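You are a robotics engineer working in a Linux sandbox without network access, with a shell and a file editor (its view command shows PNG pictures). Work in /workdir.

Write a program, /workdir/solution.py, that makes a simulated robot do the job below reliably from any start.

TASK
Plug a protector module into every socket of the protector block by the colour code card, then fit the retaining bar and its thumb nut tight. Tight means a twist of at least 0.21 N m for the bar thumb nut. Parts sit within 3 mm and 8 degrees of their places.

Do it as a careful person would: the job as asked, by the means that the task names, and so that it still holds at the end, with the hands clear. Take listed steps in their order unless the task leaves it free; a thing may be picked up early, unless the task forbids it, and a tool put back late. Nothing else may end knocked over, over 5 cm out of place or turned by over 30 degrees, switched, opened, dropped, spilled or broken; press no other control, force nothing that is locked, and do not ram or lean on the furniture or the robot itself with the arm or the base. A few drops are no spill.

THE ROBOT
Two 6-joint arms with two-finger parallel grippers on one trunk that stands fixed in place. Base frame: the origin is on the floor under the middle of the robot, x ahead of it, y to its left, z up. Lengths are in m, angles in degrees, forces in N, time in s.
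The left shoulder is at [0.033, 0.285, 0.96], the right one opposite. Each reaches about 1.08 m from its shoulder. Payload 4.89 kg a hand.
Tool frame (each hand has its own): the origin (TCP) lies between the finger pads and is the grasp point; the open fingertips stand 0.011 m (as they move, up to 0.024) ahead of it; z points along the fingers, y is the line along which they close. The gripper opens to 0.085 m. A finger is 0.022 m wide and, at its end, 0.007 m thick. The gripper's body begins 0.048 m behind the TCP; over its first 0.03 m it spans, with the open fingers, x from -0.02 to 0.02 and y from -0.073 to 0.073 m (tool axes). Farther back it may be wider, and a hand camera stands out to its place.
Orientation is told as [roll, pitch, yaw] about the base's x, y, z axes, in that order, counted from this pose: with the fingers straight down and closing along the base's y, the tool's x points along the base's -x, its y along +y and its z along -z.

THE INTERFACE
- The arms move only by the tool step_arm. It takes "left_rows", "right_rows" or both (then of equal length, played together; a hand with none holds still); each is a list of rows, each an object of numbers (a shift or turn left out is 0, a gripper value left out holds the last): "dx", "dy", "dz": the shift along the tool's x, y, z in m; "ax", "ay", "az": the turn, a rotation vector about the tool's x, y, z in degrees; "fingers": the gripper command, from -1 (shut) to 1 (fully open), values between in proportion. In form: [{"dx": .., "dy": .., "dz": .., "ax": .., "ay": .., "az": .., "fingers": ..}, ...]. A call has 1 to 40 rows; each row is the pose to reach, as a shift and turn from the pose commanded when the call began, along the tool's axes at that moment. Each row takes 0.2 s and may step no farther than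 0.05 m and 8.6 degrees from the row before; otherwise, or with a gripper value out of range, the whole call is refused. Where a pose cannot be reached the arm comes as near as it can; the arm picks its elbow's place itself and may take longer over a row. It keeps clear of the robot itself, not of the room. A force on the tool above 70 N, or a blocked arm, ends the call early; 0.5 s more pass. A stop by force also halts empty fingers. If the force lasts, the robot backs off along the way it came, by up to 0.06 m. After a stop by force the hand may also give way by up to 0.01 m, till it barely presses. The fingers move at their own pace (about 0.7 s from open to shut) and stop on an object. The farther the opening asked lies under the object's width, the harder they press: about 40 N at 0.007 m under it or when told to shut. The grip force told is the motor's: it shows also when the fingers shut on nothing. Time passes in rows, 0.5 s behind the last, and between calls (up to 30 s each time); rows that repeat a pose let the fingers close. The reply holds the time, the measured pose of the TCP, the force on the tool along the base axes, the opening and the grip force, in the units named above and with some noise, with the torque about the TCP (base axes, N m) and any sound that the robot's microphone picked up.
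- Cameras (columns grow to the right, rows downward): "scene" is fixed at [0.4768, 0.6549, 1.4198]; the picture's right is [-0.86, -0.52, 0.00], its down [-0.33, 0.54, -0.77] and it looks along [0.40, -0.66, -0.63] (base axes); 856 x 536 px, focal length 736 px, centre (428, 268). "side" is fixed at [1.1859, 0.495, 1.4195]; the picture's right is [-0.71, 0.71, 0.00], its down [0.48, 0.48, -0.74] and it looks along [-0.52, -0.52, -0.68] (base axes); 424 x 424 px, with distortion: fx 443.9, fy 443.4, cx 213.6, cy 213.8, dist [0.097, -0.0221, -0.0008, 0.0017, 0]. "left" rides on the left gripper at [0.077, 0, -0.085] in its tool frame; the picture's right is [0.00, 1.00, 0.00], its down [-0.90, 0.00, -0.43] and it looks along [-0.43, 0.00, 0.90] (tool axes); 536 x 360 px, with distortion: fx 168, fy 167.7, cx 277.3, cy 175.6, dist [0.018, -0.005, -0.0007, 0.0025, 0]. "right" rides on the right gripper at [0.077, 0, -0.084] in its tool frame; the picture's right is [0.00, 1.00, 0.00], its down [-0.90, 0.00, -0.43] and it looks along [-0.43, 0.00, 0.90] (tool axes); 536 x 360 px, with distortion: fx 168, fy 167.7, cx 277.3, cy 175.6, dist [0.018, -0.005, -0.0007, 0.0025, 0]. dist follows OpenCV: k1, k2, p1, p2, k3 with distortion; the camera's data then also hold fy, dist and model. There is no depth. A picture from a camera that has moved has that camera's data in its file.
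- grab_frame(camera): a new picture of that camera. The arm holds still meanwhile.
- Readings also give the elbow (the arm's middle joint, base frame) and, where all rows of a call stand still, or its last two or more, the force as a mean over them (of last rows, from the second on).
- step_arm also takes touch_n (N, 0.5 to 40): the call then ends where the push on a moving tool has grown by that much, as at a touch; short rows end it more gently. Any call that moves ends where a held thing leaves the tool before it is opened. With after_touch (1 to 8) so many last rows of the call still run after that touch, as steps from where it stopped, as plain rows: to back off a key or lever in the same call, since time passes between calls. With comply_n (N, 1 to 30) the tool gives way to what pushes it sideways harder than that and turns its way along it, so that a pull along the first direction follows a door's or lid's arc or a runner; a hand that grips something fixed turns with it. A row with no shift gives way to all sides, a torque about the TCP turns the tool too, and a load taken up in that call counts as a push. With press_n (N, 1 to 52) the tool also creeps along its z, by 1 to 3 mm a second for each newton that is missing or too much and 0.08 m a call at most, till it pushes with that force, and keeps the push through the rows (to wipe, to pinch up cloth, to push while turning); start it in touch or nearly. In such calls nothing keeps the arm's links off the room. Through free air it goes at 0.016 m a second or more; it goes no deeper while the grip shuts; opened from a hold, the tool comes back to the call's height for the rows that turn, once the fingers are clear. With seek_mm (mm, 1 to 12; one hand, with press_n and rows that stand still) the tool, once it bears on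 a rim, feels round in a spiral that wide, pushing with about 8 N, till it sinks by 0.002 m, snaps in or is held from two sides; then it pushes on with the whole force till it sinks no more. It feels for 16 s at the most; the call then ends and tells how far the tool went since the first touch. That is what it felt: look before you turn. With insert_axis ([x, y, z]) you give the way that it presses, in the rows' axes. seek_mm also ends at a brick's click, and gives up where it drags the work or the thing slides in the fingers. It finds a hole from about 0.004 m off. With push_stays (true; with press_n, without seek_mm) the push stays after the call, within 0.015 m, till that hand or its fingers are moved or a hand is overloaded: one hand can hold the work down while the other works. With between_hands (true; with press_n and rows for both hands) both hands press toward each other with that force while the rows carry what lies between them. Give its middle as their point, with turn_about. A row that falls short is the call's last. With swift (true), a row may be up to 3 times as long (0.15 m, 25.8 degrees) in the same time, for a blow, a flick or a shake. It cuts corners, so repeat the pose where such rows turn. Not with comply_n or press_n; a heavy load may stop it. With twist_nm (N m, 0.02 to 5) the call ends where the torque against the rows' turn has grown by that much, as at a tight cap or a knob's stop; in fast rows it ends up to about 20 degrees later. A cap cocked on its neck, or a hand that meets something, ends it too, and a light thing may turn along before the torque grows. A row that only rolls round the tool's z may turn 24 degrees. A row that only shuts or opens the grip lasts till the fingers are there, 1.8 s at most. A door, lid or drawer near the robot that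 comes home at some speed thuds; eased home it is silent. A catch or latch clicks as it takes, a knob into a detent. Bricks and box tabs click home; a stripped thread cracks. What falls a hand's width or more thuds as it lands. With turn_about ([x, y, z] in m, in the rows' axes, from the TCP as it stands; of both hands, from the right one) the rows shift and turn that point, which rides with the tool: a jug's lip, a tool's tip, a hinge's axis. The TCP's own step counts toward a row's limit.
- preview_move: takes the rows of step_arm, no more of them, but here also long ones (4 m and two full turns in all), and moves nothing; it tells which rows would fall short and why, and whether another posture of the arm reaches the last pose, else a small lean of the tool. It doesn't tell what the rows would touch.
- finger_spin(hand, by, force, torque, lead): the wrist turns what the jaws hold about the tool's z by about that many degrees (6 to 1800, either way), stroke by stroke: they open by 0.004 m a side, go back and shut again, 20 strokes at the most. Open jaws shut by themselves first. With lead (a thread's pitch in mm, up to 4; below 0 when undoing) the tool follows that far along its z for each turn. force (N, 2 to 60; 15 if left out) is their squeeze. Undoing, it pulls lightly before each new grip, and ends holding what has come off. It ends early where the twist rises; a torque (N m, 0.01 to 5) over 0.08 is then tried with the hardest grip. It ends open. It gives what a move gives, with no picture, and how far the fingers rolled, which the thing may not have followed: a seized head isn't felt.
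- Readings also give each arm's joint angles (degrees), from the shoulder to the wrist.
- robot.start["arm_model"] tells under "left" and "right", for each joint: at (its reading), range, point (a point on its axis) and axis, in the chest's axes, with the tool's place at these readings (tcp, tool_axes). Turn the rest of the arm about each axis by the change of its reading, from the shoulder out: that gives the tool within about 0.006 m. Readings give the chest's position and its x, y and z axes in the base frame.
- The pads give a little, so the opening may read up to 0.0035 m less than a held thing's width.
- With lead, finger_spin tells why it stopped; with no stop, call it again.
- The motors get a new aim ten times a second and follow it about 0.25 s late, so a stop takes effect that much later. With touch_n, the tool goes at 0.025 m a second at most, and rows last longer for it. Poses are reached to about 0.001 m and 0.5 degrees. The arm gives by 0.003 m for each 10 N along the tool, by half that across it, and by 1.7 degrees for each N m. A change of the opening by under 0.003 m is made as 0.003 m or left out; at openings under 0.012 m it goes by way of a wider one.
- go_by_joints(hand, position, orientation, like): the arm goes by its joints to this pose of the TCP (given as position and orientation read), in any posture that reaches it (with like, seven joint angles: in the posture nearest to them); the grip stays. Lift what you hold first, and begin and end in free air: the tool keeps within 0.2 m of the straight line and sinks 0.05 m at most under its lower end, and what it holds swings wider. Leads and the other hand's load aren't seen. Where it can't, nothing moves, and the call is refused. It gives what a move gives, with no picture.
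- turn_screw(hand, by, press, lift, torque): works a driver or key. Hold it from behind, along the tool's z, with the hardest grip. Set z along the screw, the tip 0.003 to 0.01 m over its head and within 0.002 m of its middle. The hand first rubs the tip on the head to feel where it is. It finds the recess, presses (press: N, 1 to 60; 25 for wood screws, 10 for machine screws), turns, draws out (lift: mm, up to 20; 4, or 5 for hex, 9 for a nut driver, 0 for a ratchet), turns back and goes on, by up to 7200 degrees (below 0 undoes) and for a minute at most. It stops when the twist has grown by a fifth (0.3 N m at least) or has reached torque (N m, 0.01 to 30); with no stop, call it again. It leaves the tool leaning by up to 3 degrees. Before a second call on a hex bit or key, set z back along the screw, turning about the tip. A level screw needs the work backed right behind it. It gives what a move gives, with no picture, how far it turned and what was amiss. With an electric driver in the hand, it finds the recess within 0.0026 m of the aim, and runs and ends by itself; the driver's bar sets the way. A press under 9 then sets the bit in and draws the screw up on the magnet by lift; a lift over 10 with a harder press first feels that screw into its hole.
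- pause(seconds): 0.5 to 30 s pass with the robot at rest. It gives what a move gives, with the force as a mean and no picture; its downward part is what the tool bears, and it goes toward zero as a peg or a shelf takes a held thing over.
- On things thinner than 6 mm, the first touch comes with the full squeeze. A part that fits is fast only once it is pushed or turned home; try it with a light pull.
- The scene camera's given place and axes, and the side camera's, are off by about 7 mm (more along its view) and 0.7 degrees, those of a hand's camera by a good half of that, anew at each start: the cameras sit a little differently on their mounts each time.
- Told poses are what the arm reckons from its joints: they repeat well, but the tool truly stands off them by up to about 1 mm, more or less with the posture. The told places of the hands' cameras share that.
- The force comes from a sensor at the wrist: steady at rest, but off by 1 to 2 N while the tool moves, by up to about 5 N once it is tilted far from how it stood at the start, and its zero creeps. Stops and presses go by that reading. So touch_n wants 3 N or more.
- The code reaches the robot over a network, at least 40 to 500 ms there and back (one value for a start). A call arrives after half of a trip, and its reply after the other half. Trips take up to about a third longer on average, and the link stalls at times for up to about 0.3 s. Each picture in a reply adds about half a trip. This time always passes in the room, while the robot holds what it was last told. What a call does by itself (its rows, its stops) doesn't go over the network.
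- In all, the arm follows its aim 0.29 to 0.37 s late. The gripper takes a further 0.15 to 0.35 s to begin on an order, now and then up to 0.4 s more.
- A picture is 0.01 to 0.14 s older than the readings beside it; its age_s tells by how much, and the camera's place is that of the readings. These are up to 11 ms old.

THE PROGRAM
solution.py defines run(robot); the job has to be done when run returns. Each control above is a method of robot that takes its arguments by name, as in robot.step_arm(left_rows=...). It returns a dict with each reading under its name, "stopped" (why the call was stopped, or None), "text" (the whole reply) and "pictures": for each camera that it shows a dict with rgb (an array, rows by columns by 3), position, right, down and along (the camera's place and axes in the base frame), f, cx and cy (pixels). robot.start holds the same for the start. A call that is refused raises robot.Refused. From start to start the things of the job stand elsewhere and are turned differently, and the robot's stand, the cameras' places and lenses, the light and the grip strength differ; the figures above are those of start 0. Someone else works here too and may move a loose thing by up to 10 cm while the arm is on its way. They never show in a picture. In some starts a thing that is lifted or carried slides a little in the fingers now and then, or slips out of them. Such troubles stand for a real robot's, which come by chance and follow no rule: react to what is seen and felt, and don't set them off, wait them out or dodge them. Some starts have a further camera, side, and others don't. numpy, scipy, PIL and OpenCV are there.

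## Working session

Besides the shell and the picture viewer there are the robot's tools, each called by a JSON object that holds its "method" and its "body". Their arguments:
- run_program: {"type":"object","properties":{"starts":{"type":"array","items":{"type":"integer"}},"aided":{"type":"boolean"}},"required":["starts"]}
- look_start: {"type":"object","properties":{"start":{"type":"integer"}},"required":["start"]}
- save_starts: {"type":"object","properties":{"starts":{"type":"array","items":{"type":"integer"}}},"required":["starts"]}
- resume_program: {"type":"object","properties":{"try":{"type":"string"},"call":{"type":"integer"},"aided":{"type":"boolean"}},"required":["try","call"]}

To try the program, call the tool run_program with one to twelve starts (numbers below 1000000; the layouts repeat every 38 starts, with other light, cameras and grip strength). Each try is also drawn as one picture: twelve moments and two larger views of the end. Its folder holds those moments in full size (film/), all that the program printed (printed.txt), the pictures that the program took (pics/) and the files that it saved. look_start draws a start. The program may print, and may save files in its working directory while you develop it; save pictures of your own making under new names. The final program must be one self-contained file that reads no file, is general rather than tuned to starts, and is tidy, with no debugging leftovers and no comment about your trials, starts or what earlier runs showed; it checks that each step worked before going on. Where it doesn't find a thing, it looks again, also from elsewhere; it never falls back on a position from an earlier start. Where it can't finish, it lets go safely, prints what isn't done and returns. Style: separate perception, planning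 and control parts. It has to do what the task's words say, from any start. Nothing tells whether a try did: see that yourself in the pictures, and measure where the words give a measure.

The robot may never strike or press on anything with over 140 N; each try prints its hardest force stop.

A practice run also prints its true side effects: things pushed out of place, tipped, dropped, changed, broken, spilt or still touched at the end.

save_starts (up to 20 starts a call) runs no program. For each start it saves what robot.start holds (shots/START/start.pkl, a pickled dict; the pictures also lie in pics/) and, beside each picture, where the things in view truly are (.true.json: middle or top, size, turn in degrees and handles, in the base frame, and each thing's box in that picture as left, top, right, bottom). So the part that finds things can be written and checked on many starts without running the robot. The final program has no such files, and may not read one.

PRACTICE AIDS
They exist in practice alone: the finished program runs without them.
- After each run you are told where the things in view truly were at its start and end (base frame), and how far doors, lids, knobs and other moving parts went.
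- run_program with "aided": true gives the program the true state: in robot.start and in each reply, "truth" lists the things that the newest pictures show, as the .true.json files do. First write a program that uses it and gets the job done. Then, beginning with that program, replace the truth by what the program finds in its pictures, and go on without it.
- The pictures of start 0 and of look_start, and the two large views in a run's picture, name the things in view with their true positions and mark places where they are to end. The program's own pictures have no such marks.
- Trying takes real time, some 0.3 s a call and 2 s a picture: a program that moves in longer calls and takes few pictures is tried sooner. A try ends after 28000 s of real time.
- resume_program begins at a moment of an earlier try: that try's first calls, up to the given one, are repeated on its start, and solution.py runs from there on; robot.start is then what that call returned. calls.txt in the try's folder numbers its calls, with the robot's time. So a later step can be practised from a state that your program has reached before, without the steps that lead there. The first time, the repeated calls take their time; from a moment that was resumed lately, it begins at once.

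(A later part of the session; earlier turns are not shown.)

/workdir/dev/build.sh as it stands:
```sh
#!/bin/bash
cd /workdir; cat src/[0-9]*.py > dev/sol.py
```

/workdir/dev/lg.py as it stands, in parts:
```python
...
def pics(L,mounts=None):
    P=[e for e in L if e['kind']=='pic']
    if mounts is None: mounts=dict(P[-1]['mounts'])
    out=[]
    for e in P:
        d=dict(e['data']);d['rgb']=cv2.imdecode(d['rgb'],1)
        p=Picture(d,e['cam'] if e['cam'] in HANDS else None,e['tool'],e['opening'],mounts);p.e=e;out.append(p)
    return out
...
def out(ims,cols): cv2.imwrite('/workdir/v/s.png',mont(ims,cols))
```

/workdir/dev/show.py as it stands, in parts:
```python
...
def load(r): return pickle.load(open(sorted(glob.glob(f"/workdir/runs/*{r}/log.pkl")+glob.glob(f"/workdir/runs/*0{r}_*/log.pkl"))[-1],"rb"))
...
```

```bash
cd /workdir; cat src/10_geometry.py src/15_parts.py src/20_picture.py
```

```text
"""Fill a protector block by its colour code card, then fit the retaining bar and thumb nut.

The file has five parts: geometry and the dimensions of the parts, perception (pictures to
poses), planning (poses to grasps and paths), control (paths to robot calls) and the job.
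Lengths are in metres and angles in degrees; a pose is a 4 x 4 matrix in the base frame.
"""
import itertools
from dataclasses import dataclass, field

import cv2
import numpy as np
from numpy.linalg import inv, norm
from scipy.optimize import least_squares
from scipy.spatial.transform import Rotation

MM = 0.001
HANDS = ("left", "right")
OTHER = {"left": "right", "right": "left"}


class Trouble(Exception):
    """A step did not work out."""


# ======================================================================================
# Geometry
# ======================================================================================

def shift(x=0.0, y=0.0, z=0.0):
    pose = np.eye(4)
    pose[:3, 3] = x, y, z
    return pose


def turn(axis, degrees):
    i, j = {"x": (1, 2), "y": (2, 0), "z": (0, 1)}[axis]
    cos, sin = np.cos(np.radians(degrees)), np.sin(np.radians(degrees))
    pose = np.eye(4)
    pose[i, i], pose[i, j], pose[j, i], pose[j, j] = cos, -sin, sin, cos
    return pose


def motion(vector):
    """The pose for a shift and a rotation vector (in radians)."""
    pose = shift(*vector[:3])
    pose[:3, :3] = cv2.Rodrigues(np.array(vector[3:6], float))[0]
    return pose


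def motion_of(pose):
    return np.r_[pose[:3, 3], Rotation.from_matrix(pose[:3, :3]).as_rotvec()]


def level(x, y, z, yaw):
    return shift(x, y, z) @ turn("z", yaw)


def yaw_of(pose):
    return np.degrees(np.arctan2(pose[1, 0], pose[0, 0]))


def raised(pose, height):
    return shift(z=height) @ pose


def apply(pose, points):
    return np.asarray(points, float) @ pose[:3, :3].T + pose[:3, 3]


def distance(a, b):
    return norm(a[:3, 3] - b[:3, 3])


def angle(a, b):
    return np.degrees(norm(motion_of(inv(a) @ b)[3:]))


def between(a, b, share):
    return a @ motion(share * motion_of(inv(a) @ b))


class Boxes:
    """A solid, as a union of oriented boxes."""

    SIGNS = np.array(list(itertools.product((-1, 1), repeat=3)), float)

    def __init__(self, poses=(), halves=()):
        self.poses = np.array(poses, float).reshape(-1, 4, 4)
        self.halves = np.array(halves, float).reshape(-1, 3)

    def __add__(self, other):
        return Boxes(np.r_[self.poses, other.poses], np.r_[self.halves, other.halves])

    def at(self, pose):
        return Boxes(pose @ self.poses, self.halves)

    def grown(self, margin):
        return Boxes(self.poses, self.halves + margin)

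    def corners(self):
        local = self.SIGNS * self.halves[:, None]
        return local @ self.poses[:, :3, :3].transpose(0, 2, 1) + self.poses[:, None, :3, 3]

    def hit(self, origin, rays):
        """How far along each ray the solid begins; infinity where the ray misses it."""
        rays = np.asarray(rays, np.float32)
        flat = rays.reshape(-1, 3).T
        nearest = np.full(flat.shape[1], np.inf, np.float32)
        for pose, half in zip(self.poses.astype(np.float32), self.halves):
            start = (origin - pose[:3, 3]) @ pose[:3, :3]
            slope = 1 / (pose[:3, :3].T @ flat + np.float32(1e-9))
            low = np.float32(-half - start)[:, None] * slope
            high = np.float32(half - start)[:, None] * slope
            enter, leave = np.minimum(low, high).max(0), np.maximum(low, high).min(0)
            np.minimum(nearest, enter, out=nearest, where=(enter < leave) & (leave > 0))
        return nearest.reshape(rays.shape[:-1])

    def gap(self, other, limit=0.03):
        """The gap to another solid, up to a limit, by separating axes; negative in overlap."""
        offsets = other.poses[None, :, :3, 3] - self.poses[:, None, :3, 3]
        extents = [(np.abs(s.poses[:, :3, :3]) @ s.halves[..., None])[..., 0]
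                   for s in (self, other)]
        i, j = np.nonzero((np.abs(offsets) < extents[0][:, None] + extents[1] + limit).all(2))
        if not len(i):
            return limit
        faces = np.concatenate([self.poses[i, :3, :3], other.poses[j, :3, :3]], 2)
        normals = faces.transpose(0, 2, 1)
        crossed = np.cross(normals[:, :3, None], normals[:, None, 3:]).reshape(-1, 9, 3)
        lengths = norm(crossed, axis=2, keepdims=True)
        crossed = np.where(lengths > 1e-3, crossed / (lengths + 1e-12), normals[:, :1])
        axes = np.concatenate([normals, crossed], 1)
        spans = np.abs(axes @ faces) @ np.c_[self.halves[i], other.halves[j]][..., None]
        return min(limit, (np.abs(axes @ offsets[i, j, :, None]) - spans).max(1).min())


def box(x, y, z):
    """A box from its extents in mm; each is a (low, high) pair, or a size about zero."""
    ends = np.array([e if isinstance(e, tuple) else (-e / 2, e / 2) for e in (x, y, z)]) * MM
    return Boxes(shift(*ends.mean(1)), np.abs(ends[:, 1] - ends[:, 0]) / 2)


def drum(diameter, z):
    """A twelve-sided prism about the z axis, in mm."""
    slab = box(diameter, diameter * np.tan(np.pi / 12), z)
    return union(slab.at(turn("z", yaw)) for yaw in range(0, 180, 30))


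def union(solids):
    return sum(solids, Boxes())


def pair(solid):
    return solid + solid.at(turn("z", 180))


# ---- The parts, each in its own frame ----

BENCH_HEIGHT = 0.74  # nominal; measured again together with the block

# Block: the origin is the middle of its top face, x runs along the rows of sockets.
BLOCK_HEIGHT = 24 * MM
BLOCK_FACE = (214 * MM, 106 * MM)
SOCKETS = [shift((column - 2.5) * 34 * MM, row * 19 * MM)
           for row in (1, -1) for column in range(6)]
BLOCK_POSTS = union((box(12, 12, (-20, 21)) + box(6, 6, (21, 36))).at(shift(x * MM))
                    for x in (-115, 0, 115))
BLOCK = box(250, 120, (-24, -20)) + box(214, 106, (-20, 0)) + BLOCK_POSTS

# Card: the origin is on the bench under the middle of its leaning face.
CARD_FACE = shift(z=51 * MM) @ turn("x", 55)
CARD_SIZE = (220 * MM, 120 * MM)
CARD = box(220, 120, (-3, 0)).at(CARD_FACE) + box(220, (0, 36), (0, 48))

# The tool frame when the fingers point straight down.
DOWN = turn("y", 180)
FULLY_OPEN = 0.085


def fingertip(opening):
    """How far the fingertips stand ahead of the TCP; they swing on a parallel linkage."""
    return 0.05715 * np.sqrt(1 - (opening / 0.1143 - 0.096) ** 2) - 0.0328


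def finger_solid(opening):
    inner, tip = opening / 2 / MM, fingertip(opening) / MM
    return pair(box(22, (inner, inner + 7.5), (tip - 38, tip))
                + box(22, (inner, inner + 13.3), (tip - 38, tip - 5.7)))


def palm_solid(opening):
    inner, tip = opening / 2 / MM, fingertip(opening) / MM
    knuckle = box(28, (inner, inner + 31), (tip - 52, tip - 33))
    link = box(39, (-7, 32), (-4, 60)).at(
        shift(0, 13 * MM, -79 * MM) @ turn("x", -np.degrees(np.arcsin(opening / 0.1143 - 0.096))))
    crank = box(22, (20, 70), (-88, -47))
    return pair(knuckle + link + crank) + box(76, 86, (-150, -72))


def hand_solid(opening):
    """The whole hand; all but the fingers is made larger, to keep it well clear."""
    camera = box((40, 106), 36, (-128, -75))
    wrist = box((-62, -30), 40, (-135, -72)) + box(86, 86, (-300, -150))
    return finger_solid(opening) + (palm_solid(opening) + camera + wrist).grown(3 * MM)


# ======================================================================================
# Perception
# ======================================================================================

def blur(image, sigma):
    return cv2.GaussianBlur(image, (0, 0), sigma)


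def sample(image, pixels):
    pixels = np.asarray(pixels, np.float32)
    return cv2.remap(image, pixels[..., 0], pixels[..., 1], cv2.INTER_CUBIC,
                     borderMode=cv2.BORDER_REPLICATE)


class Picture:
    """A camera picture. For a hand camera, its pose is the tool's pose times the mount."""

    def __init__(self, data, hand=None, tool=None, opening=None, mounts=None):
        self.hand, self.tool, self.opening, self.mounts = hand, tool, opening, mounts
        self.told = np.eye(4)
        self.told[:3] = np.array([data[k] for k in ("right", "down", "along", "position")]).T
        self.focal = np.array([data["f"], data.get("fy", data["f"])], float)
        self.centre = np.array([data["cx"], data["cy"]], float)
        self.lens = np.array(data.get("dist", np.zeros(5)), float)
        self.rgb = np.asarray(data["rgb"])[..., :3].astype(np.float32)
        self.tone = np.log(self.rgb.mean(2) + 12)
        self.size = np.array(self.tone.shape[::-1])

    @property
    def pose(self):
        return self.told if self.hand is None else self.tool @ self.mounts[self.hand]

    @property
    def eye(self):
        return self.pose[:3, 3]

    def project(self, points):
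        local = apply(inv(self.pose), points)
        depth = np.maximum(local[..., 2], 1e-4)
        x, y = np.clip(local[..., 0] / depth, -2, 2), np.clip(local[..., 1] / depth, -1.5, 1.5)
        k1, k2, p1, p2, k3 = self.lens
        r = x * x + y * y
        gain = 1 + r * (k1 + r * (k2 + r * k3))
        bent = np.stack([x * gain + 2 * p1 * x * y + p2 * (r + 2 * x * x),
                         y * gain + 2 * p2 * x * y + p1 * (r + 2 * y * y)], -1)
        return bent * self.focal + self.centre

    def rays(self, pixels):
        pixels = np.asarray(pixels, float)
        bent = ((pixels - self.centre) / self.focal).reshape(-1, 1, 2)
        flat = cv2.undistortPoints(bent, np.eye(3), self.lens).reshape(pixels.shape)
        return np.concatenate([flat, np.ones_like(flat[..., :1])], -1) @ self.pose[:3, :3].T

    def on_level(self, pixels, height):
        """Where the pixels' rays meet a level plane."""
        rays = self.rays(pixels)
        return self.eye + rays * (height - self.eye[2]) / np.minimum(rays[..., 2:], -1e-3)

    def shows(self, points, screens=Boxes(), margin=2 * MM):
        """Which points are in the frame and hidden neither by the own hand nor the screens."""
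        pixels = self.project(points)
        if self.hand is not None:
            own = finger_solid(self.opening).grown(margin) + palm_solid(self.opening).grown(2 * MM)
            screens = screens + own.at(self.tool)
        inside = ((pixels > 2) & (pixels < self.size - 3)).all(-1)
        return inside & (screens.hit(self.eye, np.asarray(points) - self.eye) > 0.995)

    def flattened(self, plane, size, step, screens=Boxes(), image=None):
        """The picture drawn on a plane (x to the right, y up), and where that is seen."""
        columns, rows = round(size[0] / step), round(size[1] / step)
        x, y = np.meshgrid(np.arange(columns) - (columns - 1) / 2,
                           (rows - 1) / 2 - np.arange(rows))
        points = apply(plane, np.stack([x, y, 0 * x], -1) * step)
        seen = self.shows(points[1::3, 1::3], screens).astype(np.float32)
        seen = cv2.resize(seen, (columns, rows)) > 0.9
        return sample(self.tone if image is None else image, self.project(points)), seen


class Drawing:
    """A flat pattern, drawn in mm about its middle in the layout of Picture.flattened."""

    FINE = 4

    def __init__(self, size, step, background=0.0):
        self.shape = (round(size[0] / step), round(size[1] / step))
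        self.scale = self.FINE * MM / step
        self.canvas = np.full((self.shape[1] * self.FINE, self.shape[0] * self.FINE),
                              background, np.float32)

    def fill(self, x, y, width, height, ink):
        """Fills a rectangle with a number or with a picture."""
        middle = np.array(self.canvas.shape[::-1]) / 2 + np.array([x, -y]) * self.scale
        half = np.array([width, height]) * self.scale / 2
        (left, top), (right, bottom) = np.round([middle - half, middle + half]).astype(int)
        if isinstance(ink, np.ndarray):
            ink = cv2.resize(ink, (right - left, bottom - top), interpolation=cv2.INTER_AREA)
        self.canvas[top:bottom, left:right] = ink

    def image(self):
        return cv2.resize(self.canvas, self.shape, interpolation=cv2.INTER_AREA)


def lettering(text):
    """The text in bold sans-serif strokes, cropped to its ink."""
    sheet = np.zeros((120, 70 * len(text) + 40), np.uint8)
    left = 20
    for letter in text:
        glyph = np.zeros((120, 120), np.uint8)
        cv2.putText(glyph, letter, (20, 90), cv2.FONT_HERSHEY_SIMPLEX, 2, 255, 8)
        inked = np.flatnonzero(glyph.any(0))
        glyph = glyph[:, inked[0]:inked[-1] + 1] if len(inked) else glyph[:, :12]
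        snug = 3 if letter in "AVT" else 0
        sheet[:, left - snug:left - snug + glyph.shape[1]] |= glyph
        left += glyph.shape[1] + 7 - 2 * snug
    x, y, width, height = cv2.boundingRect(sheet)
    return sheet[y:y + height, x:x + width].astype(np.float32) / 255


def detail(image, seen, fine, coarse):
    """A band-pass of the seen part of an image; zero elsewhere."""
    weight = np.ones(image.shape, np.float32) * seen
    sharp, smooth = (blur(image * weight, s) / (blur(weight, s) + 1e-4) for s in (fine, coarse))
    return (sharp - smooth) * weight


def best_match(image, pattern):
    """The best correlation, and the pattern's offset (right, up) there from the middle."""
    scores = cv2.matchTemplate(image, pattern, cv2.TM_CCORR)
    energy = cv2.matchTemplate(image * image, np.ones_like(pattern), cv2.TM_CCORR)
    scores /= np.sqrt(np.maximum(energy, 0.2 * energy.mean()) * np.sum(pattern ** 2) + 1e-12)
    _, score, _, (column, row) = cv2.minMaxLoc(scores)
    offset = np.array([column, row]) - (np.array(scores.shape[::-1]) - 1) / 2
    for axis, line in enumerate((scores[row, max(column - 1, 0):column + 2],
                                 scores[max(row - 1, 0):row + 2, column])):
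        if len(line) == 3:
            offset[axis] += (line[2] - line[0]) / (2 * (2 * line[1] - line[0] - line[2]) + 1e-9)
    return score, offset * (1, -1)


def best_turned_match(image, pattern, yaws):
    """As best_match, over turns of the pattern; gives the turn as well."""
    side = int(np.hypot(*pattern.shape)) + 2
    middle = (np.array(pattern.shape[::-1]) - 1) / 2
    image = np.pad(image, side // 4)
    power, best = image * image, (-1.0, np.zeros(2), 0.0)
    for yaw in yaws:
        warp = cv2.getRotationMatrix2D(tuple(middle), float(yaw), 1)
        warp[:, 2] += (side - 1) / 2 - middle
        turned, area = (cv2.warpAffine(p, warp, (side, side))
                        for p in (pattern, np.ones_like(pattern)))
        energy = cv2.matchTemplate(power, area, cv2.TM_CCORR)
        energy = np.maximum(energy, 0.3 * energy.mean()) * np.sum(turned ** 2)
        scores = cv2.matchTemplate(image, turned, cv2.TM_CCORR) / np.sqrt(energy + 1e-12)
        _, score, _, place = cv2.minMaxLoc(scores)
        if score > best[0]:
            best = score, (place - (np.array(scores.shape[::-1]) - 1) / 2) * (1, -1), yaw
    return best
```

```bash
cd /workdir; cat src/22_block.py src/40_kinematics.py src/42_planner.py src/60_control.py
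```

```text
# ---- The block, and the hand cameras' mounts as measured on it ----

SERVICES = ("VOICE", "DATA", "ALARM", "SPARE")


def label_places(socket):
    """Where a socket's number and service word are printed, in mm."""
    x, y = socket[:2, 3] / MM
    return ((x, 47.3), (x, 36.1)) if y > 0 else ((x, -35.8), (x, -47.0))


def draw_socket(drawing, x, y):
    drawing.fill(x, y, 23.8, 17.8, -0.35)
    drawing.fill(x, y, 22.6, 16.6, -0.05)
    for slot in (-4.5, 4.5):
        drawing.fill(x + slot, y, 3.2, 7, -1.0)


def block_pattern(step):
    drawing = Drawing((0.26, 0.13), step, -0.15)
    drawing.fill(0, 0, 240, 112, -0.6)
    drawing.fill(0, 0, *np.divide(BLOCK_FACE, MM), 0.0)
    for number, socket in enumerate(SOCKETS, 1):
        figure, word = label_places(socket)
        draw_socket(drawing, *socket[:2, 3] / MM)
        drawing.fill(*figure, 6.6 * len(str(number)), 9, -lettering(str(number)))
        drawing.fill(*word, 29.6, 7, -0.5)
    return drawing.image()


def find_block(picture, around, span, yaws=range(-90, 90, 4), step=2 * MM):
    """The block's best pose within a level square about a pose, and how well it matches."""
    view = detail(*picture.flattened(around, (span, span), step), 0.8, 4)
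    pattern = detail(block_pattern(step), True, 0.8, 4)
    view, pattern = np.tanh(view / 0.1), np.tanh(pattern / 0.2)
    rough = best_turned_match(view, pattern, yaws)[2]
    finer = [rough + flip + k for flip in (0, 180) for k in range(-3, 4)]
    score, offset, yaw = best_turned_match(view, pattern, finer)
    return score, around @ level(*offset * step, 0, yaw)


def socket_marks(picture, block, slack):
    """Pairs of an empty socket's place on the block and its pixel."""
    step, size = 0.25 * MM, np.array([28, 22]) * MM
    drawing = Drawing(size, step)
    draw_socket(drawing, 0, 0)
    marks = []
    for socket in SOCKETS:
        place = block @ socket
        tone, seen = picture.flattened(place, size + 2 * slack, step, BLOCK_POSTS.at(block))
        rim = round(slack / step) + 16
        if seen[rim:-rim, rim:-rim].mean() < 0.97:
            continue
        pixel = norm(place[:3, 3] - picture.eye) / picture.focal[0] / step
        score, offset = best_match(detail(tone, seen, 1.5, 10),
                                   detail(blur(drawing.image(), pixel), True, 1.5, 10))
        if score > 0.6:
            marks.append((socket[:3, 3], picture.project(apply(place, [*offset * step, 0]))))
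    return marks


def calibrate(pictures, guesses, block):
    """Fits one hand's camera mount and the block's pose to the sockets in its pictures.

    Each picture comes with a guess of where it shows the block. The mount is updated in
    place; the results are the block's pose and the number of pictures that bear it out.
    """
    hand, mounts = pictures[0].hand, pictures[0].mounts
    told = inv(pictures[0].tool) @ pictures[0].told
    marks = [socket_marks(p, guess, 3 * MM) for p, guess in zip(pictures, guesses)]
    views = [(p, *map(np.array, zip(*m))) for p, m in zip(pictures, marks) if len(m) >= 4]
    if not views:
        return block, 0
    start = level(*block[:2, 3], BENCH_HEIGHT + BLOCK_HEIGHT, yaw_of(block))
    spread = np.array([0.005, 0.005, 0.01, 0.008, 0.008, 0.008, 0.05, 0.05, 0.01, 5])

    def misses(values):
        mounts[hand] = told @ motion(values[:6])
        pose = start @ level(*values[6:])
        return [p.project(apply(pose, points)) - pixels for p, points, pixels in views]

    fit = least_squares(lambda v: np.r_[np.concatenate(misses(v)).ravel() / 0.3, v / spread],
                        np.zeros(10), x_scale=spread, loss="soft_l1")
    sound = sum(np.median(norm(miss, axis=1)) < 0.6 for miss in misses(fit.x))
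    return start @ level(*fit.x[6:]), sound


# ======================================================================================
# Planning
# ======================================================================================

class Kinematics:
    """One arm in its elbow-up posture, from the robot's arm model."""

    RESERVE = np.array([4, 4, 10, 4, 4, 4])  # degrees kept from each joint's ends

    def __init__(self, model, chest):
        used = [0, 1, 3, 4, 5, 6]
        self.zero = np.array(model["at"])[used]
        self.limits = np.array(model["range"])[used]
        self.limits[4] = 15, 165
        points = (np.array(model["point"]) + chest)[used]
        axes = np.array(model["axis"])[used]
        self.mirror = np.array([1, np.sign(axes[0, 2]), 1])
        self.base = points[0]
        self.upper, self.fore = (norm(np.cross(points[k + 1] - points[k], axes[1])) for k in (1, 2))
        self.aside = abs((points[4] - self.base) @ axes[1])
        self.ahead = abs((points[5] - points[4]) @ axes[4])
        self.length = abs((np.array(model["tcp"]) + chest - points[4]) @ axes[5])

    def joints(self, poses, slack=False):
        """The joint angles for tool poses; not a number where the arm cannot reach."""
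        poses = np.asarray(poses)
        x, z = poses[..., :3, 0] * self.mirror, poses[..., :3, 2] * self.mirror
        wrist = (poses[..., :3, 3] - self.base) * self.mirror - self.length * z
        with np.errstate(invalid="ignore", divide="ignore"):
            pan = (np.arctan2(wrist[..., 1], wrist[..., 0])
                   - np.arcsin(self.aside / norm(wrist[..., :2], axis=-1)))
            outward = np.stack([np.cos(pan), np.sin(pan), 0 * pan], -1)
            across = np.stack([-np.sin(pan), np.cos(pan), 0 * pan], -1)
            link = np.cross(z, across)
            link /= norm(link, axis=-1, keepdims=True)
            end = wrist - self.ahead * link
            far, high = (end * outward).sum(-1), end[..., 2]
            elbow = np.arccos((far ** 2 + high ** 2 - self.upper ** 2 - self.fore ** 2)
                              / (2 * self.upper * self.fore))
            lift = np.arctan2(far, high) - np.arctan2(self.fore * np.sin(elbow),
                                                      self.upper + self.fore * np.cos(elbow))
            pitch = lift + elbow + np.arctan2(link[..., 2], (link * outward).sum(-1))
            swing = np.arccos((z * across).sum(-1))
            roll = np.arctan2((x * np.cross(link, z)).sum(-1), -(x * link).sum(-1))
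        angles = np.degrees(np.stack([pan, lift, elbow, pitch, swing, roll], -1))
        room = np.minimum(angles - self.limits[:, 0], self.limits[:, 1] - angles)
        fits = (room >= (0 if slack else self.RESERVE)).all(-1)
        return np.where(fits[..., None], angles, np.nan)

    def pose(self, joints):
        pan, lift, elbow, pitch, swing, roll = joints
        pose = (turn("z", pan) @ turn("y", lift) @ shift(z=self.upper) @ turn("y", elbow)
                @ shift(0, self.aside, self.fore) @ turn("y", -pitch) @ shift(self.ahead)
                @ turn("x", 90 - swing) @ DOWN @ turn("z", roll) @ shift(z=self.length))
        mirror = np.diag([*self.mirror, 1])
        return shift(*self.base) @ mirror @ pose @ mirror

    def strain(self, poses):
        """A cost that grows toward a straight elbow and a wound wrist; infinite out of reach."""
        joints = self.joints(poses)
        cost = (np.maximum(32 - joints[..., 2], 0) ** 2 / 12
                + np.maximum(np.abs(joints[..., 5]) - 110, 0) / 6)
        return np.where(np.isnan(cost), np.inf, cost)


def leaning(toward, degrees):
    """A turn that tips the vertical toward a compass direction."""
    return turn("z", toward) @ turn("y", degrees) @ turn("z", -toward)


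class Planner:
    """Finds reachable, collision-free views and paths in the world as it is known."""

    UP = np.array([0.0, 0.0, 1.0])

    def __init__(self, start, world, mounts):
        chest = np.array(start["chest position"])
        self.arms = {hand: Kinematics(start["arm_model"][hand], chest) for hand in HANDS}
        self.world, self.mounts = world, mounts
        leans = [np.eye(4)] + [leaning(toward, degrees) for toward in range(0, 360, 30)
                               for degrees in (12, 24, 36, 46)]
        self.attitudes = np.array([lean @ turn("z", yaw) @ DOWN
                                   for lean in leans for yaw in range(-180, 180, 15)])

    def rest(self, hand):
        """A pose in front of the hand's own shoulder, out of the other arm's way."""
        arm = self.arms[hand]
        return shift(*arm.base + arm.mirror * (0.42, -0.03, 0.03)) @ DOWN

    def views(self, hand, joints, target, reach, opening, side=UP, yaw=None):
        """Tool poses that show a point from about that far and that side, best first."""
        mount = self.mounts[hand]
        sights = np.array([(turn("y", -down) @ turn("x", aside))[:3, 2]
                           for down in (8, -4, 22) for aside in (0, -22, 22)])
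        off_centre = np.degrees(np.arccos(np.clip(sights @ sights[0], -1, 1)))
        poses = np.repeat(self.attitudes[:, None], len(sights), 1)
        looks = np.einsum("aij,sj->asi", self.attitudes[:, :3, :3], sights)
        poses[..., :3, 3] = target - reach * looks - poses[..., :3, :3] @ mount[:3, 3]
        cost = (np.degrees(np.arccos(np.clip(-looks @ side / norm(side), -1, 1)))
                + 0.6 * off_centre + 0.3 * self.arms[hand].strain(poses)
                + 0.04 * np.nan_to_num(np.abs(self.arms[hand].joints(poses) - joints).max(-1)))
        if yaw is not None:
            facing = np.degrees(np.arctan2(-poses[..., 1, 0], -poses[..., 0, 0]))
            cost += 0.4 * np.abs((facing - yaw + 180) % 360 - 180)
        cost, poses = cost.ravel(), poses.reshape(-1, 4, 4)
        solid, obstacles = hand_solid(opening), self.world.obstacles()
        for k in np.argsort(cost)[:1500]:
            if np.isfinite(cost[k]) and solid.at(poses[k]).gap(obstacles) > 8 * MM:
                yield cost[k], poses[k]

    def path(self, hand, start, goal, solid, ignore=()):
        """The lowest clear way between two poses in free air: up, across and down."""
        obstacles = self.world.obstacles(ignore)
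        needed = min(8 * MM, *(solid.at(end).gap(obstacles) - MM for end in (start, goal)))
        top = max(start[2, 3], goal[2, 3])
        for height in (0, *top + np.array([0, 0.015, 0.03, 0.05, 0.075, 0.1, 0.14])):
            first, last = self.over(hand, start, height), self.over(hand, goal, height)
            legs = self.sweep(hand, start, first), self.sweep(hand, first, last), \
                self.sweep(hand, last, goal)
            way = [pose for leg in legs for pose in leg]
            if all(legs) and all(solid.at(pose).gap(obstacles, 0.01) >= needed for pose in way):
                return way
        raise Trouble(f"the {hand} hand has no clear way")

    def over(self, hand, pose, height):
        """The pose lifted to a height, drawn in toward the shoulder if the reach asks for it."""
        arm, pose = self.arms[hand], raised(pose, max(0, height - pose[2, 3]))
        inward = (arm.base - pose[:3, 3]) * (1, 1, 0)
        for _ in range(12):
            if np.isfinite(arm.strain(pose)):
                break
            pose = shift(*inward / norm(inward) * 8 * MM) @ pose
        return pose

    def sweep(self, hand, start, goal):
        """Close-set poses along the straight line in the joints; none if out of reach."""
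        arm = self.arms[hand]
        if distance(start, goal) < 0.02 and angle(start, goal) < 3:
            return [goal]
        first, last = arm.joints([start, goal], slack=True)
        if np.isnan(first + last).any():
            return []
        count = int(max(distance(start, goal) / 0.01, np.abs(last - first).max() / 4)) + 1
        return [arm.pose(first + (last - first) * k / count) for k in range(1, count)] + [goal]


# ======================================================================================
# Control
# ======================================================================================

class Rig:
    """The robot's calls in terms of poses. Every move counts from the measured pose."""

    ROW_TIME, MOST_ROWS = 0.2, 40

    def __init__(self, robot):
        self.robot, self.reading = robot, robot.start
        self.sounds = ""
        self.mounts = {}
        for hand in HANDS:
            data = robot.start.get("pictures", {}).get(hand) or self.frame(hand)
            self.mounts[hand] = inv(self.pose(hand)) @ Picture(data).told

    def call(self, control, **arguments):
        try:
            self.reading = getattr(self.robot, control)(**arguments)
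        except self.robot.Refused as refusal:
            raise Trouble(f"the robot refused a move ({refusal})") from refusal
        self.sounds += f" {self.reading.get('heard', '')}"
        return self.reading["stopped"]

    def pose(self, hand):
        roll, pitch, yaw = self.reading[f"{hand}_orientation"]
        return (level(*self.reading[f"{hand}_position"], yaw)
                @ turn("y", pitch) @ turn("x", roll) @ DOWN)

    def joints(self, hand):
        return np.delete(self.reading[f"{hand}_joint angles"], 2)

    def opening(self, hand):
        return float(np.clip(self.reading[f"{hand}_grip_width"], 0, FULLY_OPEN))

    def frame(self, camera):
        return self.robot.grab_frame(camera=camera)["pictures"][camera]

    def picture(self, camera):
        if camera not in HANDS:
            return Picture(self.frame(camera))
        return Picture(self.frame(camera), camera, self.pose(camera), self.opening(camera),
                       self.mounts)

    def play(self, hand, poses, opening=None, **options):
        """Sends one row for each pose; tells why the arm stopped early, if it did."""
        origin = self.pose(hand)
        for first in range(0, len(poses), self.MOST_ROWS):
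            batch, rows = poses[first:first + self.MOST_ROWS], []
            for pose in batch:
                step = motion_of(inv(origin) @ pose)
                values = map(float, np.r_[step[:3], np.degrees(step[3:])])
                rows.append(dict(zip(("dx", "dy", "dz", "ax", "ay", "az"), values)))
                if opening is not None:
                    rows[-1]["fingers"] = float(np.clip(2 * opening / FULLY_OPEN - 1, -1, 1))
            stopped = self.call("step_arm", **{f"{hand}_rows": rows}, **options)
            if stopped:
                return stopped
            origin = batch[-1]
        return None

    def follow(self, hand, path, speed=0.2, opening=None, **options):
        """Moves through the poses of a path, starting and ending softly."""
        path = [self.pose(hand), *path]
        marks = np.cumsum([0] + [max(distance(a, b) / (speed * self.ROW_TIME), angle(a, b) / 8.2,
                                     1e-6) for a, b in zip(path, path[1:])])
        steps = np.r_[0.5, np.ones(max(0, int(np.ceil(marks[-1] - 1.25)))), 0.55, 0.2, 0]
        poses = []
        for mark in np.cumsum(steps) / steps.sum() * marks[-1]:
            k = min(np.searchsorted(marks, mark), len(path) - 1)
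            poses.append(between(path[k - 1], path[k],
                                 (mark - marks[k - 1]) / (marks[k] - marks[k - 1])))
        return self.play(hand, poses, opening, **options)

    def feel(self, hand, goal, force=4, speed=0.02):
        """Moves straight to a pose; tells whether it touched something on the way."""
        start = self.pose(hand)
        count = int(max(distance(start, goal) / (speed * self.ROW_TIME), angle(start, goal) / 4)) + 1
        poses = [between(start, goal, (k + 1) / count) for k in range(count)]
        return bool(self.play(hand, poses, touch_n=force))

    def grip(self, hand, opening):
        self.play(hand, [self.pose(hand)], opening)
        return self.opening(hand)
```

```bash
cd /workdir; cat dev/logger.py dev/lg.py dev/tr.py dev/e4.py dev/mont.py
```

```text
# ---- development logging ----
import sys as _sys, pickle as _pk, time as _time, traceback as _tb
_LOG=[];_STATE={'truth':None}
_call0,_pic0,_frame0=Rig.call,Rig.picture,Rig.frame
def _where(): return '>'.join(f.name for f in _tb.extract_stack()[:-2] if f.filename.endswith('solution.py') and not f.name.startswith(('_','<','run')))
def _call(self,control,**kw):
    t=_time.time();s=_call0(self,control,**kw);r=self.reading
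    if r.get('truth'):_STATE['truth']=r['truth']
    _STATE['n']=_STATE.get('n',0)+1
    _LOG.append(dict(n=_STATE['n'],kind='call',control=control,kw={k:(v if not k.endswith('_rows') else (len(v),v[-1])) for k,v in kw.items()},where=_where(),real=_time.time()-t,read={k:v for k,v in r.items() if k not in('pictures','text')}))
    return s
def _frame(self,camera):
    r=self.robot.grab_frame(camera=camera);_STATE['n']=_STATE.get('n',0)+1
    if r.get('truth'):_STATE['truth']=r['truth']
    _STATE['data']=r['pictures'][camera];return _STATE['data']
def _pic(self,camera):
    t=_time.time();p=_pic0(self,camera);d=dict(_STATE['data']);d['rgb']=cv2.imencode('.png',d['rgb'])[1]
    _LOG.append(dict(n=_STATE['n'],kind='pic',cam=camera,data=d,tool=p.tool,opening=p.opening,mounts=dict(self.mounts),truth=_STATE['truth'],where=_where(),time=self.reading['time'],real=_time.time()-t,world=_STATE['snap']() if 'snap' in _STATE else None))
    return p
Rig.call,Rig.picture,Rig.frame=_call,_pic,_frame
_run0=run
def run(robot):
    out=_sys.stdout;_sys.stdout=open('out.txt','w',buffering=1);t=_time.time();_STATE['truth']=robot.start.get('truth')
    _LOG.append(dict(n=0,kind='start',start=robot.start))
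    try:_run0(robot)
    except Exception: _tb.print_exc(file=_sys.stdout);raise
    finally:
        print('real',round(_time.time()-t),'cpu',round(_time.process_time()));_pk.dump(_LOG,open('log.pkl','wb'));_sys.stdout=out
import pickle,glob,sys,time
sys.path.insert(0,'/workdir/dev')
from sol import *
from mont import mont
np.set_printoptions(suppress=True,precision=2,linewidth=200)
def rundirs(pat): return sorted(glob.glob(f'/workdir/runs/{pat}'),key=lambda d:(d.split('/')[-1][:3],int(d.split('start')[-1].split('_')[0])))
def load(d):
    if not d.startswith('/'): d=rundirs(d)[-1]
    return pickle.load(open(d+'/log.pkl','rb'))
def pics(L,mounts=None):
    P=[e for e in L if e['kind']=='pic']
    if mounts is None: mounts=dict(P[-1]['mounts'])
    out=[]
    for e in P:
        d=dict(e['data']);d['rgb']=cv2.imdecode(d['rgb'],1)
        p=Picture(d,e['cam'] if e['cam'] in HANDS else None,e['tool'],e['opening'],mounts);p.e=e;out.append(p)
    return out
def named(truth,n): return [t for t in truth if n in t['name']]
def zoom(p,c,r,s):
    M=np.array([[s,0,-(c[0]-r[0])*s],[0,s,-(c[1]-r[1])*s]],float)
    return cv2.warpAffine(p.rgb[...,::-1].astype(np.uint8),M,(int(2*r[0]*s),int(2*r[1]*s)),flags=cv2.INTER_CUBIC),(lambda uv:(np.asarray(uv)-(np.array(c)-r))*s)
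def wire(im,f,p,B,col=(0,255,255)):
    for C in B.corners():
        for i in range(8):
            for b in(1,2,4):
                if not i&b:
                    uv=f(p.project(np.linspace(C[i],C[i|b],6)));cv2.polylines(im,[np.round(uv*16).astype(np.int32)],False,col,1,cv2.LINE_AA,4)
def out(ims,cols): cv2.imwrite('/workdir/v/s.png',mont(ims,cols))
import json,glob,pickle,numpy as np
def truth(s):
    out={}
    for f in glob.glob(f'/workdir/shots/{s}/pics/*.true.json'):
        for t in json.load(open(f))['things']:
            out[(t['name'],tuple(t['centre']))]=t
    return list(out.values())
def start(s): return pickle.load(open(f'/workdir/shots/{s}/start.pkl','rb'))
class World:
    def obstacles(self,ignore=()): return self.o
def run(robot):
    rig=Rig(robot);w=World();w.o=box(4000,4000,(0,850));P=Planner(robot.start,w,rig.mounts)
    def go(h,T): 
        s=rig.follow(h,P.path(h,rig.pose(h),T,hand_solid(0.085)),0.24);print(h,rig.reading['time'],s,(motion_of(inv(T)@rig.pose(h))*1000).round(1),rig.reading[h+'_orientation'])
    def look(h,t,reach,**kw):
        for c,T in P.views(h,rig.joints(h),np.array(t),reach,0.085,**kw):
            go(h,T);return rig.picture(h)
    tr=lambda n:[t for t in robot.start['truth'] if t['name']==n]
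    b=tr('protector block')[0];B=level(*b['centre'][:2],0.764,b['yaw'])
    ups=np.array([t['centre'] for t in tr('protector module') if t['tilt']==0]);H=np.r_[(ups.min(0)+ups.max(0))[:2]/2,0.76]
    for h in HANDS:
        go(OTHER[h],P.rest(OTHER[h]));pics=[];gs=[];m=1 if h=='left' else -1
        for yaw,side in [(0,(0,0,1)),(-95,(0,0,1)),(0,(-.7,0,1)),(95,(0,0,1)),(30,(0,.6*m,1))]:
            p=look(h,B[:3,3],0.2,side=np.array(side),yaw=yaw);sc,g=find_block(p,B,0.34,range(-8,9,4),MM);pics.append(p);gs.append(g);print(sc,(motion_of(inv(B)@g)*1000).round(1))
        C,n=calibrate(pics,gs,gs[0]);print('CAL',h,n,(1000*(C-B)[:3,3]).round(2),yaw_of(inv(B)@C).round(2),(motion_of(inv(pics[0].told)@pics[0].pose)*1000).round(1))
    for d in [(0,0.09),(-0.06,0),(0,-0.1),(0.07,0)]: look('right',H+(*d,0),0.21)
    w.o=box(4000,4000,(0,796))+box(100,330,(0,845)).at(shift(H[0]+0.125,H[1]+0.30))
    for t in tr('bar thumb nut')+tr('retaining bar')+[t for t in tr('protector module') if t['tilt']>0]:
        look('right',t['centre'],0.16);look('right',t['centre'],0.16,side=np.array([-.4,-.3,1]))
    look('right',H,0.15)
import cv2,numpy as np,sys
def mont(ims,cols):
    h=max(i.shape[0] for i in ims);w=max(i.shape[1] for i in ims)
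    rows=(len(ims)+cols-1)//cols
    o=np.zeros((rows*h,cols*w,3),np.uint8)
    for k,i in enumerate(ims):
        if i.ndim==2:i=np.dstack([i]*3)
        o[k//cols*h:k//cols*h+i.shape[0],k%cols*w:k%cols*w+i.shape[1]]=i
    return o
```

View /workdir/start0/pics/000_scene.png

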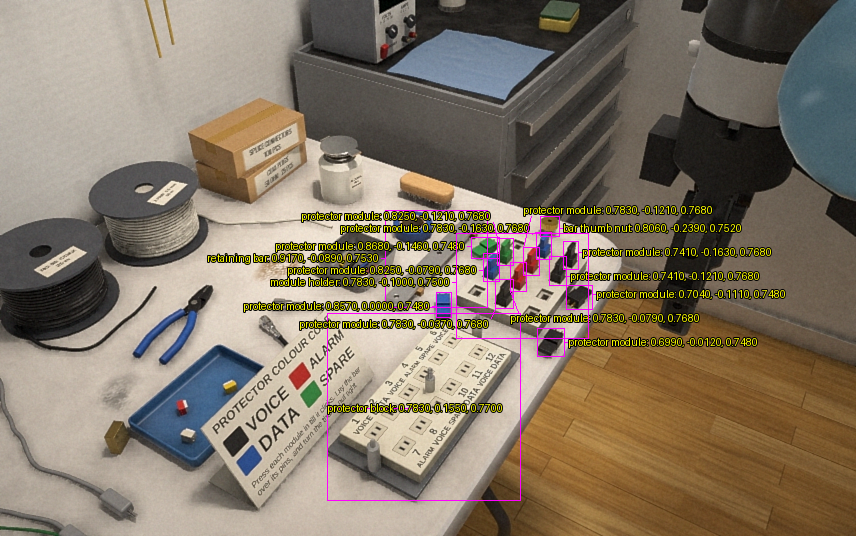

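```bash
cd /workdir; python3 -c "
import json
d=json.load(open('shots/0/pics/000_scene.true.json'))
print({k:v for k,v in d.items() if k!='things'})
for t in d['things']: print(t)
"; ls runs/007_start1 runs/007_start1/pics | head -60; cat dev/show.py
```

```text
{'time_s': 0.0}
{'name': 'protector block', 'centre': [0.783, 0.155, 0.77], 'size': [0.25, 0.12, 0.06], 'yaw': -90.0, 'tilt': 0, 'foot_top_z': [0.74, 0.8], 'box': [327, 313, 520, 500]}
{'name': 'retaining bar', 'centre': [0.917, -0.089, 0.753], 'size': [0.25, 0.028, 0.006], 'yaw': -90.0, 'tilt': 0, 'foot_top_z': [0.75, 0.756], 'box': [385, 210, 487, 307]}
{'name': 'protector module', 'centre': [0.699, -0.012, 0.748], 'size': [0.02, 0.016, 0.047], 'yaw': 179.0, 'tilt': 90, 'foot_top_z': [0.74, 0.756], 'box': [537, 328, 564, 356]}
{'name': 'protector module', 'centre': [0.783, -0.163, 0.768], 'size': [0.02, 0.016, 0.047], 'yaw': -90.0, 'tilt': 0, 'foot_top_z': [0.745, 0.792], 'box': [536, 232, 551, 259]}
{'name': 'protector module', 'centre': [0.704, -0.111, 0.748], 'size': [0.02, 0.016, 0.047], 'yaw': -9.0, 'tilt': 90, 'foot_top_z': [0.74, 0.756], 'box': [566, 285, 592, 309]}
{'name': 'protector module', 'centre': [0.783, -0.079, 0.768], 'size': [0.02, 0.016, 0.047], 'yaw': -90.0, 'tilt': 0, 'foot_top_z': [0.745, 0.792], 'box': [510, 262, 526, 291]}
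{'name': 'protector module', 'centre': [0.825, -0.121, 0.768], 'size': [0.02, 0.016, 0.047], 'yaw': -90.0, 'tilt': 0, 'foot_top_z': [0.745, 0.792], 'box': [497, 238, 513, 265]}
{'name': 'protector module', 'centre': [0.741, -0.121, 0.768], 'size': [0.02, 0.016, 0.047], 'yaw': -90.0, 'tilt': 0, 'foot_top_z': [0.745, 0.792], 'box': [549, 256, 566, 285]}
{'name': 'protector module', 'centre': [0.783, -0.121, 0.768], 'size': [0.02, 0.016, 0.047], 'yaw': -90.0, 'tilt': 0, 'foot_top_z': [0.745, 0.792], 'box': [523, 247, 539, 275]}
{'name': 'protector module', 'centre': [0.741, -0.163, 0.768], 'size': [0.02, 0.016, 0.047], 'yaw': -90.0, 'tilt': 0, 'foot_top_z': [0.745, 0.792], 'box': [563, 241, 578, 269]}
{'name': 'protector module', 'centre': [0.868, -0.146, 0.748], 'size': [0.02, 0.016, 0.047], 'yaw': -17.0, 'tilt': 90, 'foot_top_z': [0.74, 0.756], 'box': [471, 237, 499, 258]}
{'name': 'protector module', 'centre': [0.857, 0.0, 0.748], 'size': [0.02, 0.016, 0.047], 'yaw': -148.0, 'tilt': 90, 'foot_top_z': [0.74, 0.756], 'box': [436, 292, 451, 317]}
{'name': 'protector module', 'centre': [0.783, -0.037, 0.768], 'size': [0.02, 0.016, 0.047], 'yaw': -90.0, 'tilt': 0, 'foot_top_z': [0.745, 0.792], 'box': [495, 279, 513, 308]}
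{'name': 'protector module', 'centre': [0.825, -0.079, 0.768], 'size': [0.02, 0.016, 0.047], 'yaw': -90.0, 'tilt': 0, 'foot_top_z': [0.745, 0.792], 'box': [483, 253, 499, 281]}
{'name': 'bar thumb nut', 'centre': [0.806, -0.239, 0.752], 'size': [0.028, 0.028, 0.025], 'yaw': 76.0, 'tilt': 0, 'foot_top_z': [0.74, 0.765], 'box': [540, 216, 559, 236]}
{'name': 'module holder', 'centre': [0.783, -0.1, 0.75], 'size': [0.17, 0.124, 0.02], 'yaw': -90.0, 'tilt': 0, 'foot_top_z': [0.74, 0.76], 'box': [456, 233, 588, 338]}
runs/007_start1:
calls.txt
film
film.png
log.pkl
out.txt
pics
printed.txt
solution.py

runs/007_start1/pics:
000_left.json
000_left.png
000_right.json
000_right.png
000_scene.json
000_scene.png
000_side.json
000_side.png
003_left.json
003_left.png
006_left.json
006_left.png
008_left.json
008_left.png
011_left.json
011_left.png
013_left.json
013_left.png
017_right.json
017_right.png
020_right.json
020_right.png
022_right.json
022_right.png
025_right.json
025_right.png
027_right.json
027_right.png
030_right.json
030_right.png
032_right.json
032_right.png
034_right.json
034_right.png
037_right.json
037_right.png
039_right.json
039_right.png
042_right.json
042_right.png
044_right.json
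044_right.png
047_right.json
047_right.png
049_right.json
049_right.png
051_right.json
051_right.png
054_right.json
import sys,pickle,glob
sys.path.insert(0,'/workdir/dev')
from mont import *
def load(r): return pickle.load(open(sorted(glob.glob(f"/workdir/runs/*{r}/log.pkl")+glob.glob(f"/workdir/runs/*0{r}_*/log.pkl"))[-1],"rb"))
if __name__=='__main__':
    L=load(sys.argv[1]);idx=eval(sys.argv[2]);sc=float(sys.argv[3]);cols=int(sys.argv[4]);crop=eval(sys.argv[5]) if len(sys.argv)>5 else None
    ims=[]
    for k in idx:
        i=L[k]['rgb'][...,::-1]
        if crop:i=i[crop[1]:crop[3],crop[0]:crop[2]]
        i=cv2.resize(i,None,fx=sc,fy=sc,interpolation=cv2.INTER_CUBIC);cv2.putText(i,f"{k} {L[k].get('tag','')}",(4,16),0,.55,(0,255,255),2);ims.append(i)
    cv2.imwrite('/workdir/v/s.png',mont(ims,cols))
```

```bash
cd /workdir/dev; ./build.sh; cat > t.py <<'E'
from lg import *
L=load('007_start19');P=pics(L)
print(len(P))
out([p.rgb[...,::-1].astype(np.uint8) for p in [P[k] for k in (5,6,7,10,11,12,14,16,18,19,22,len(P)-1)]],3)
E
python3 t.py
```

```text
25
```

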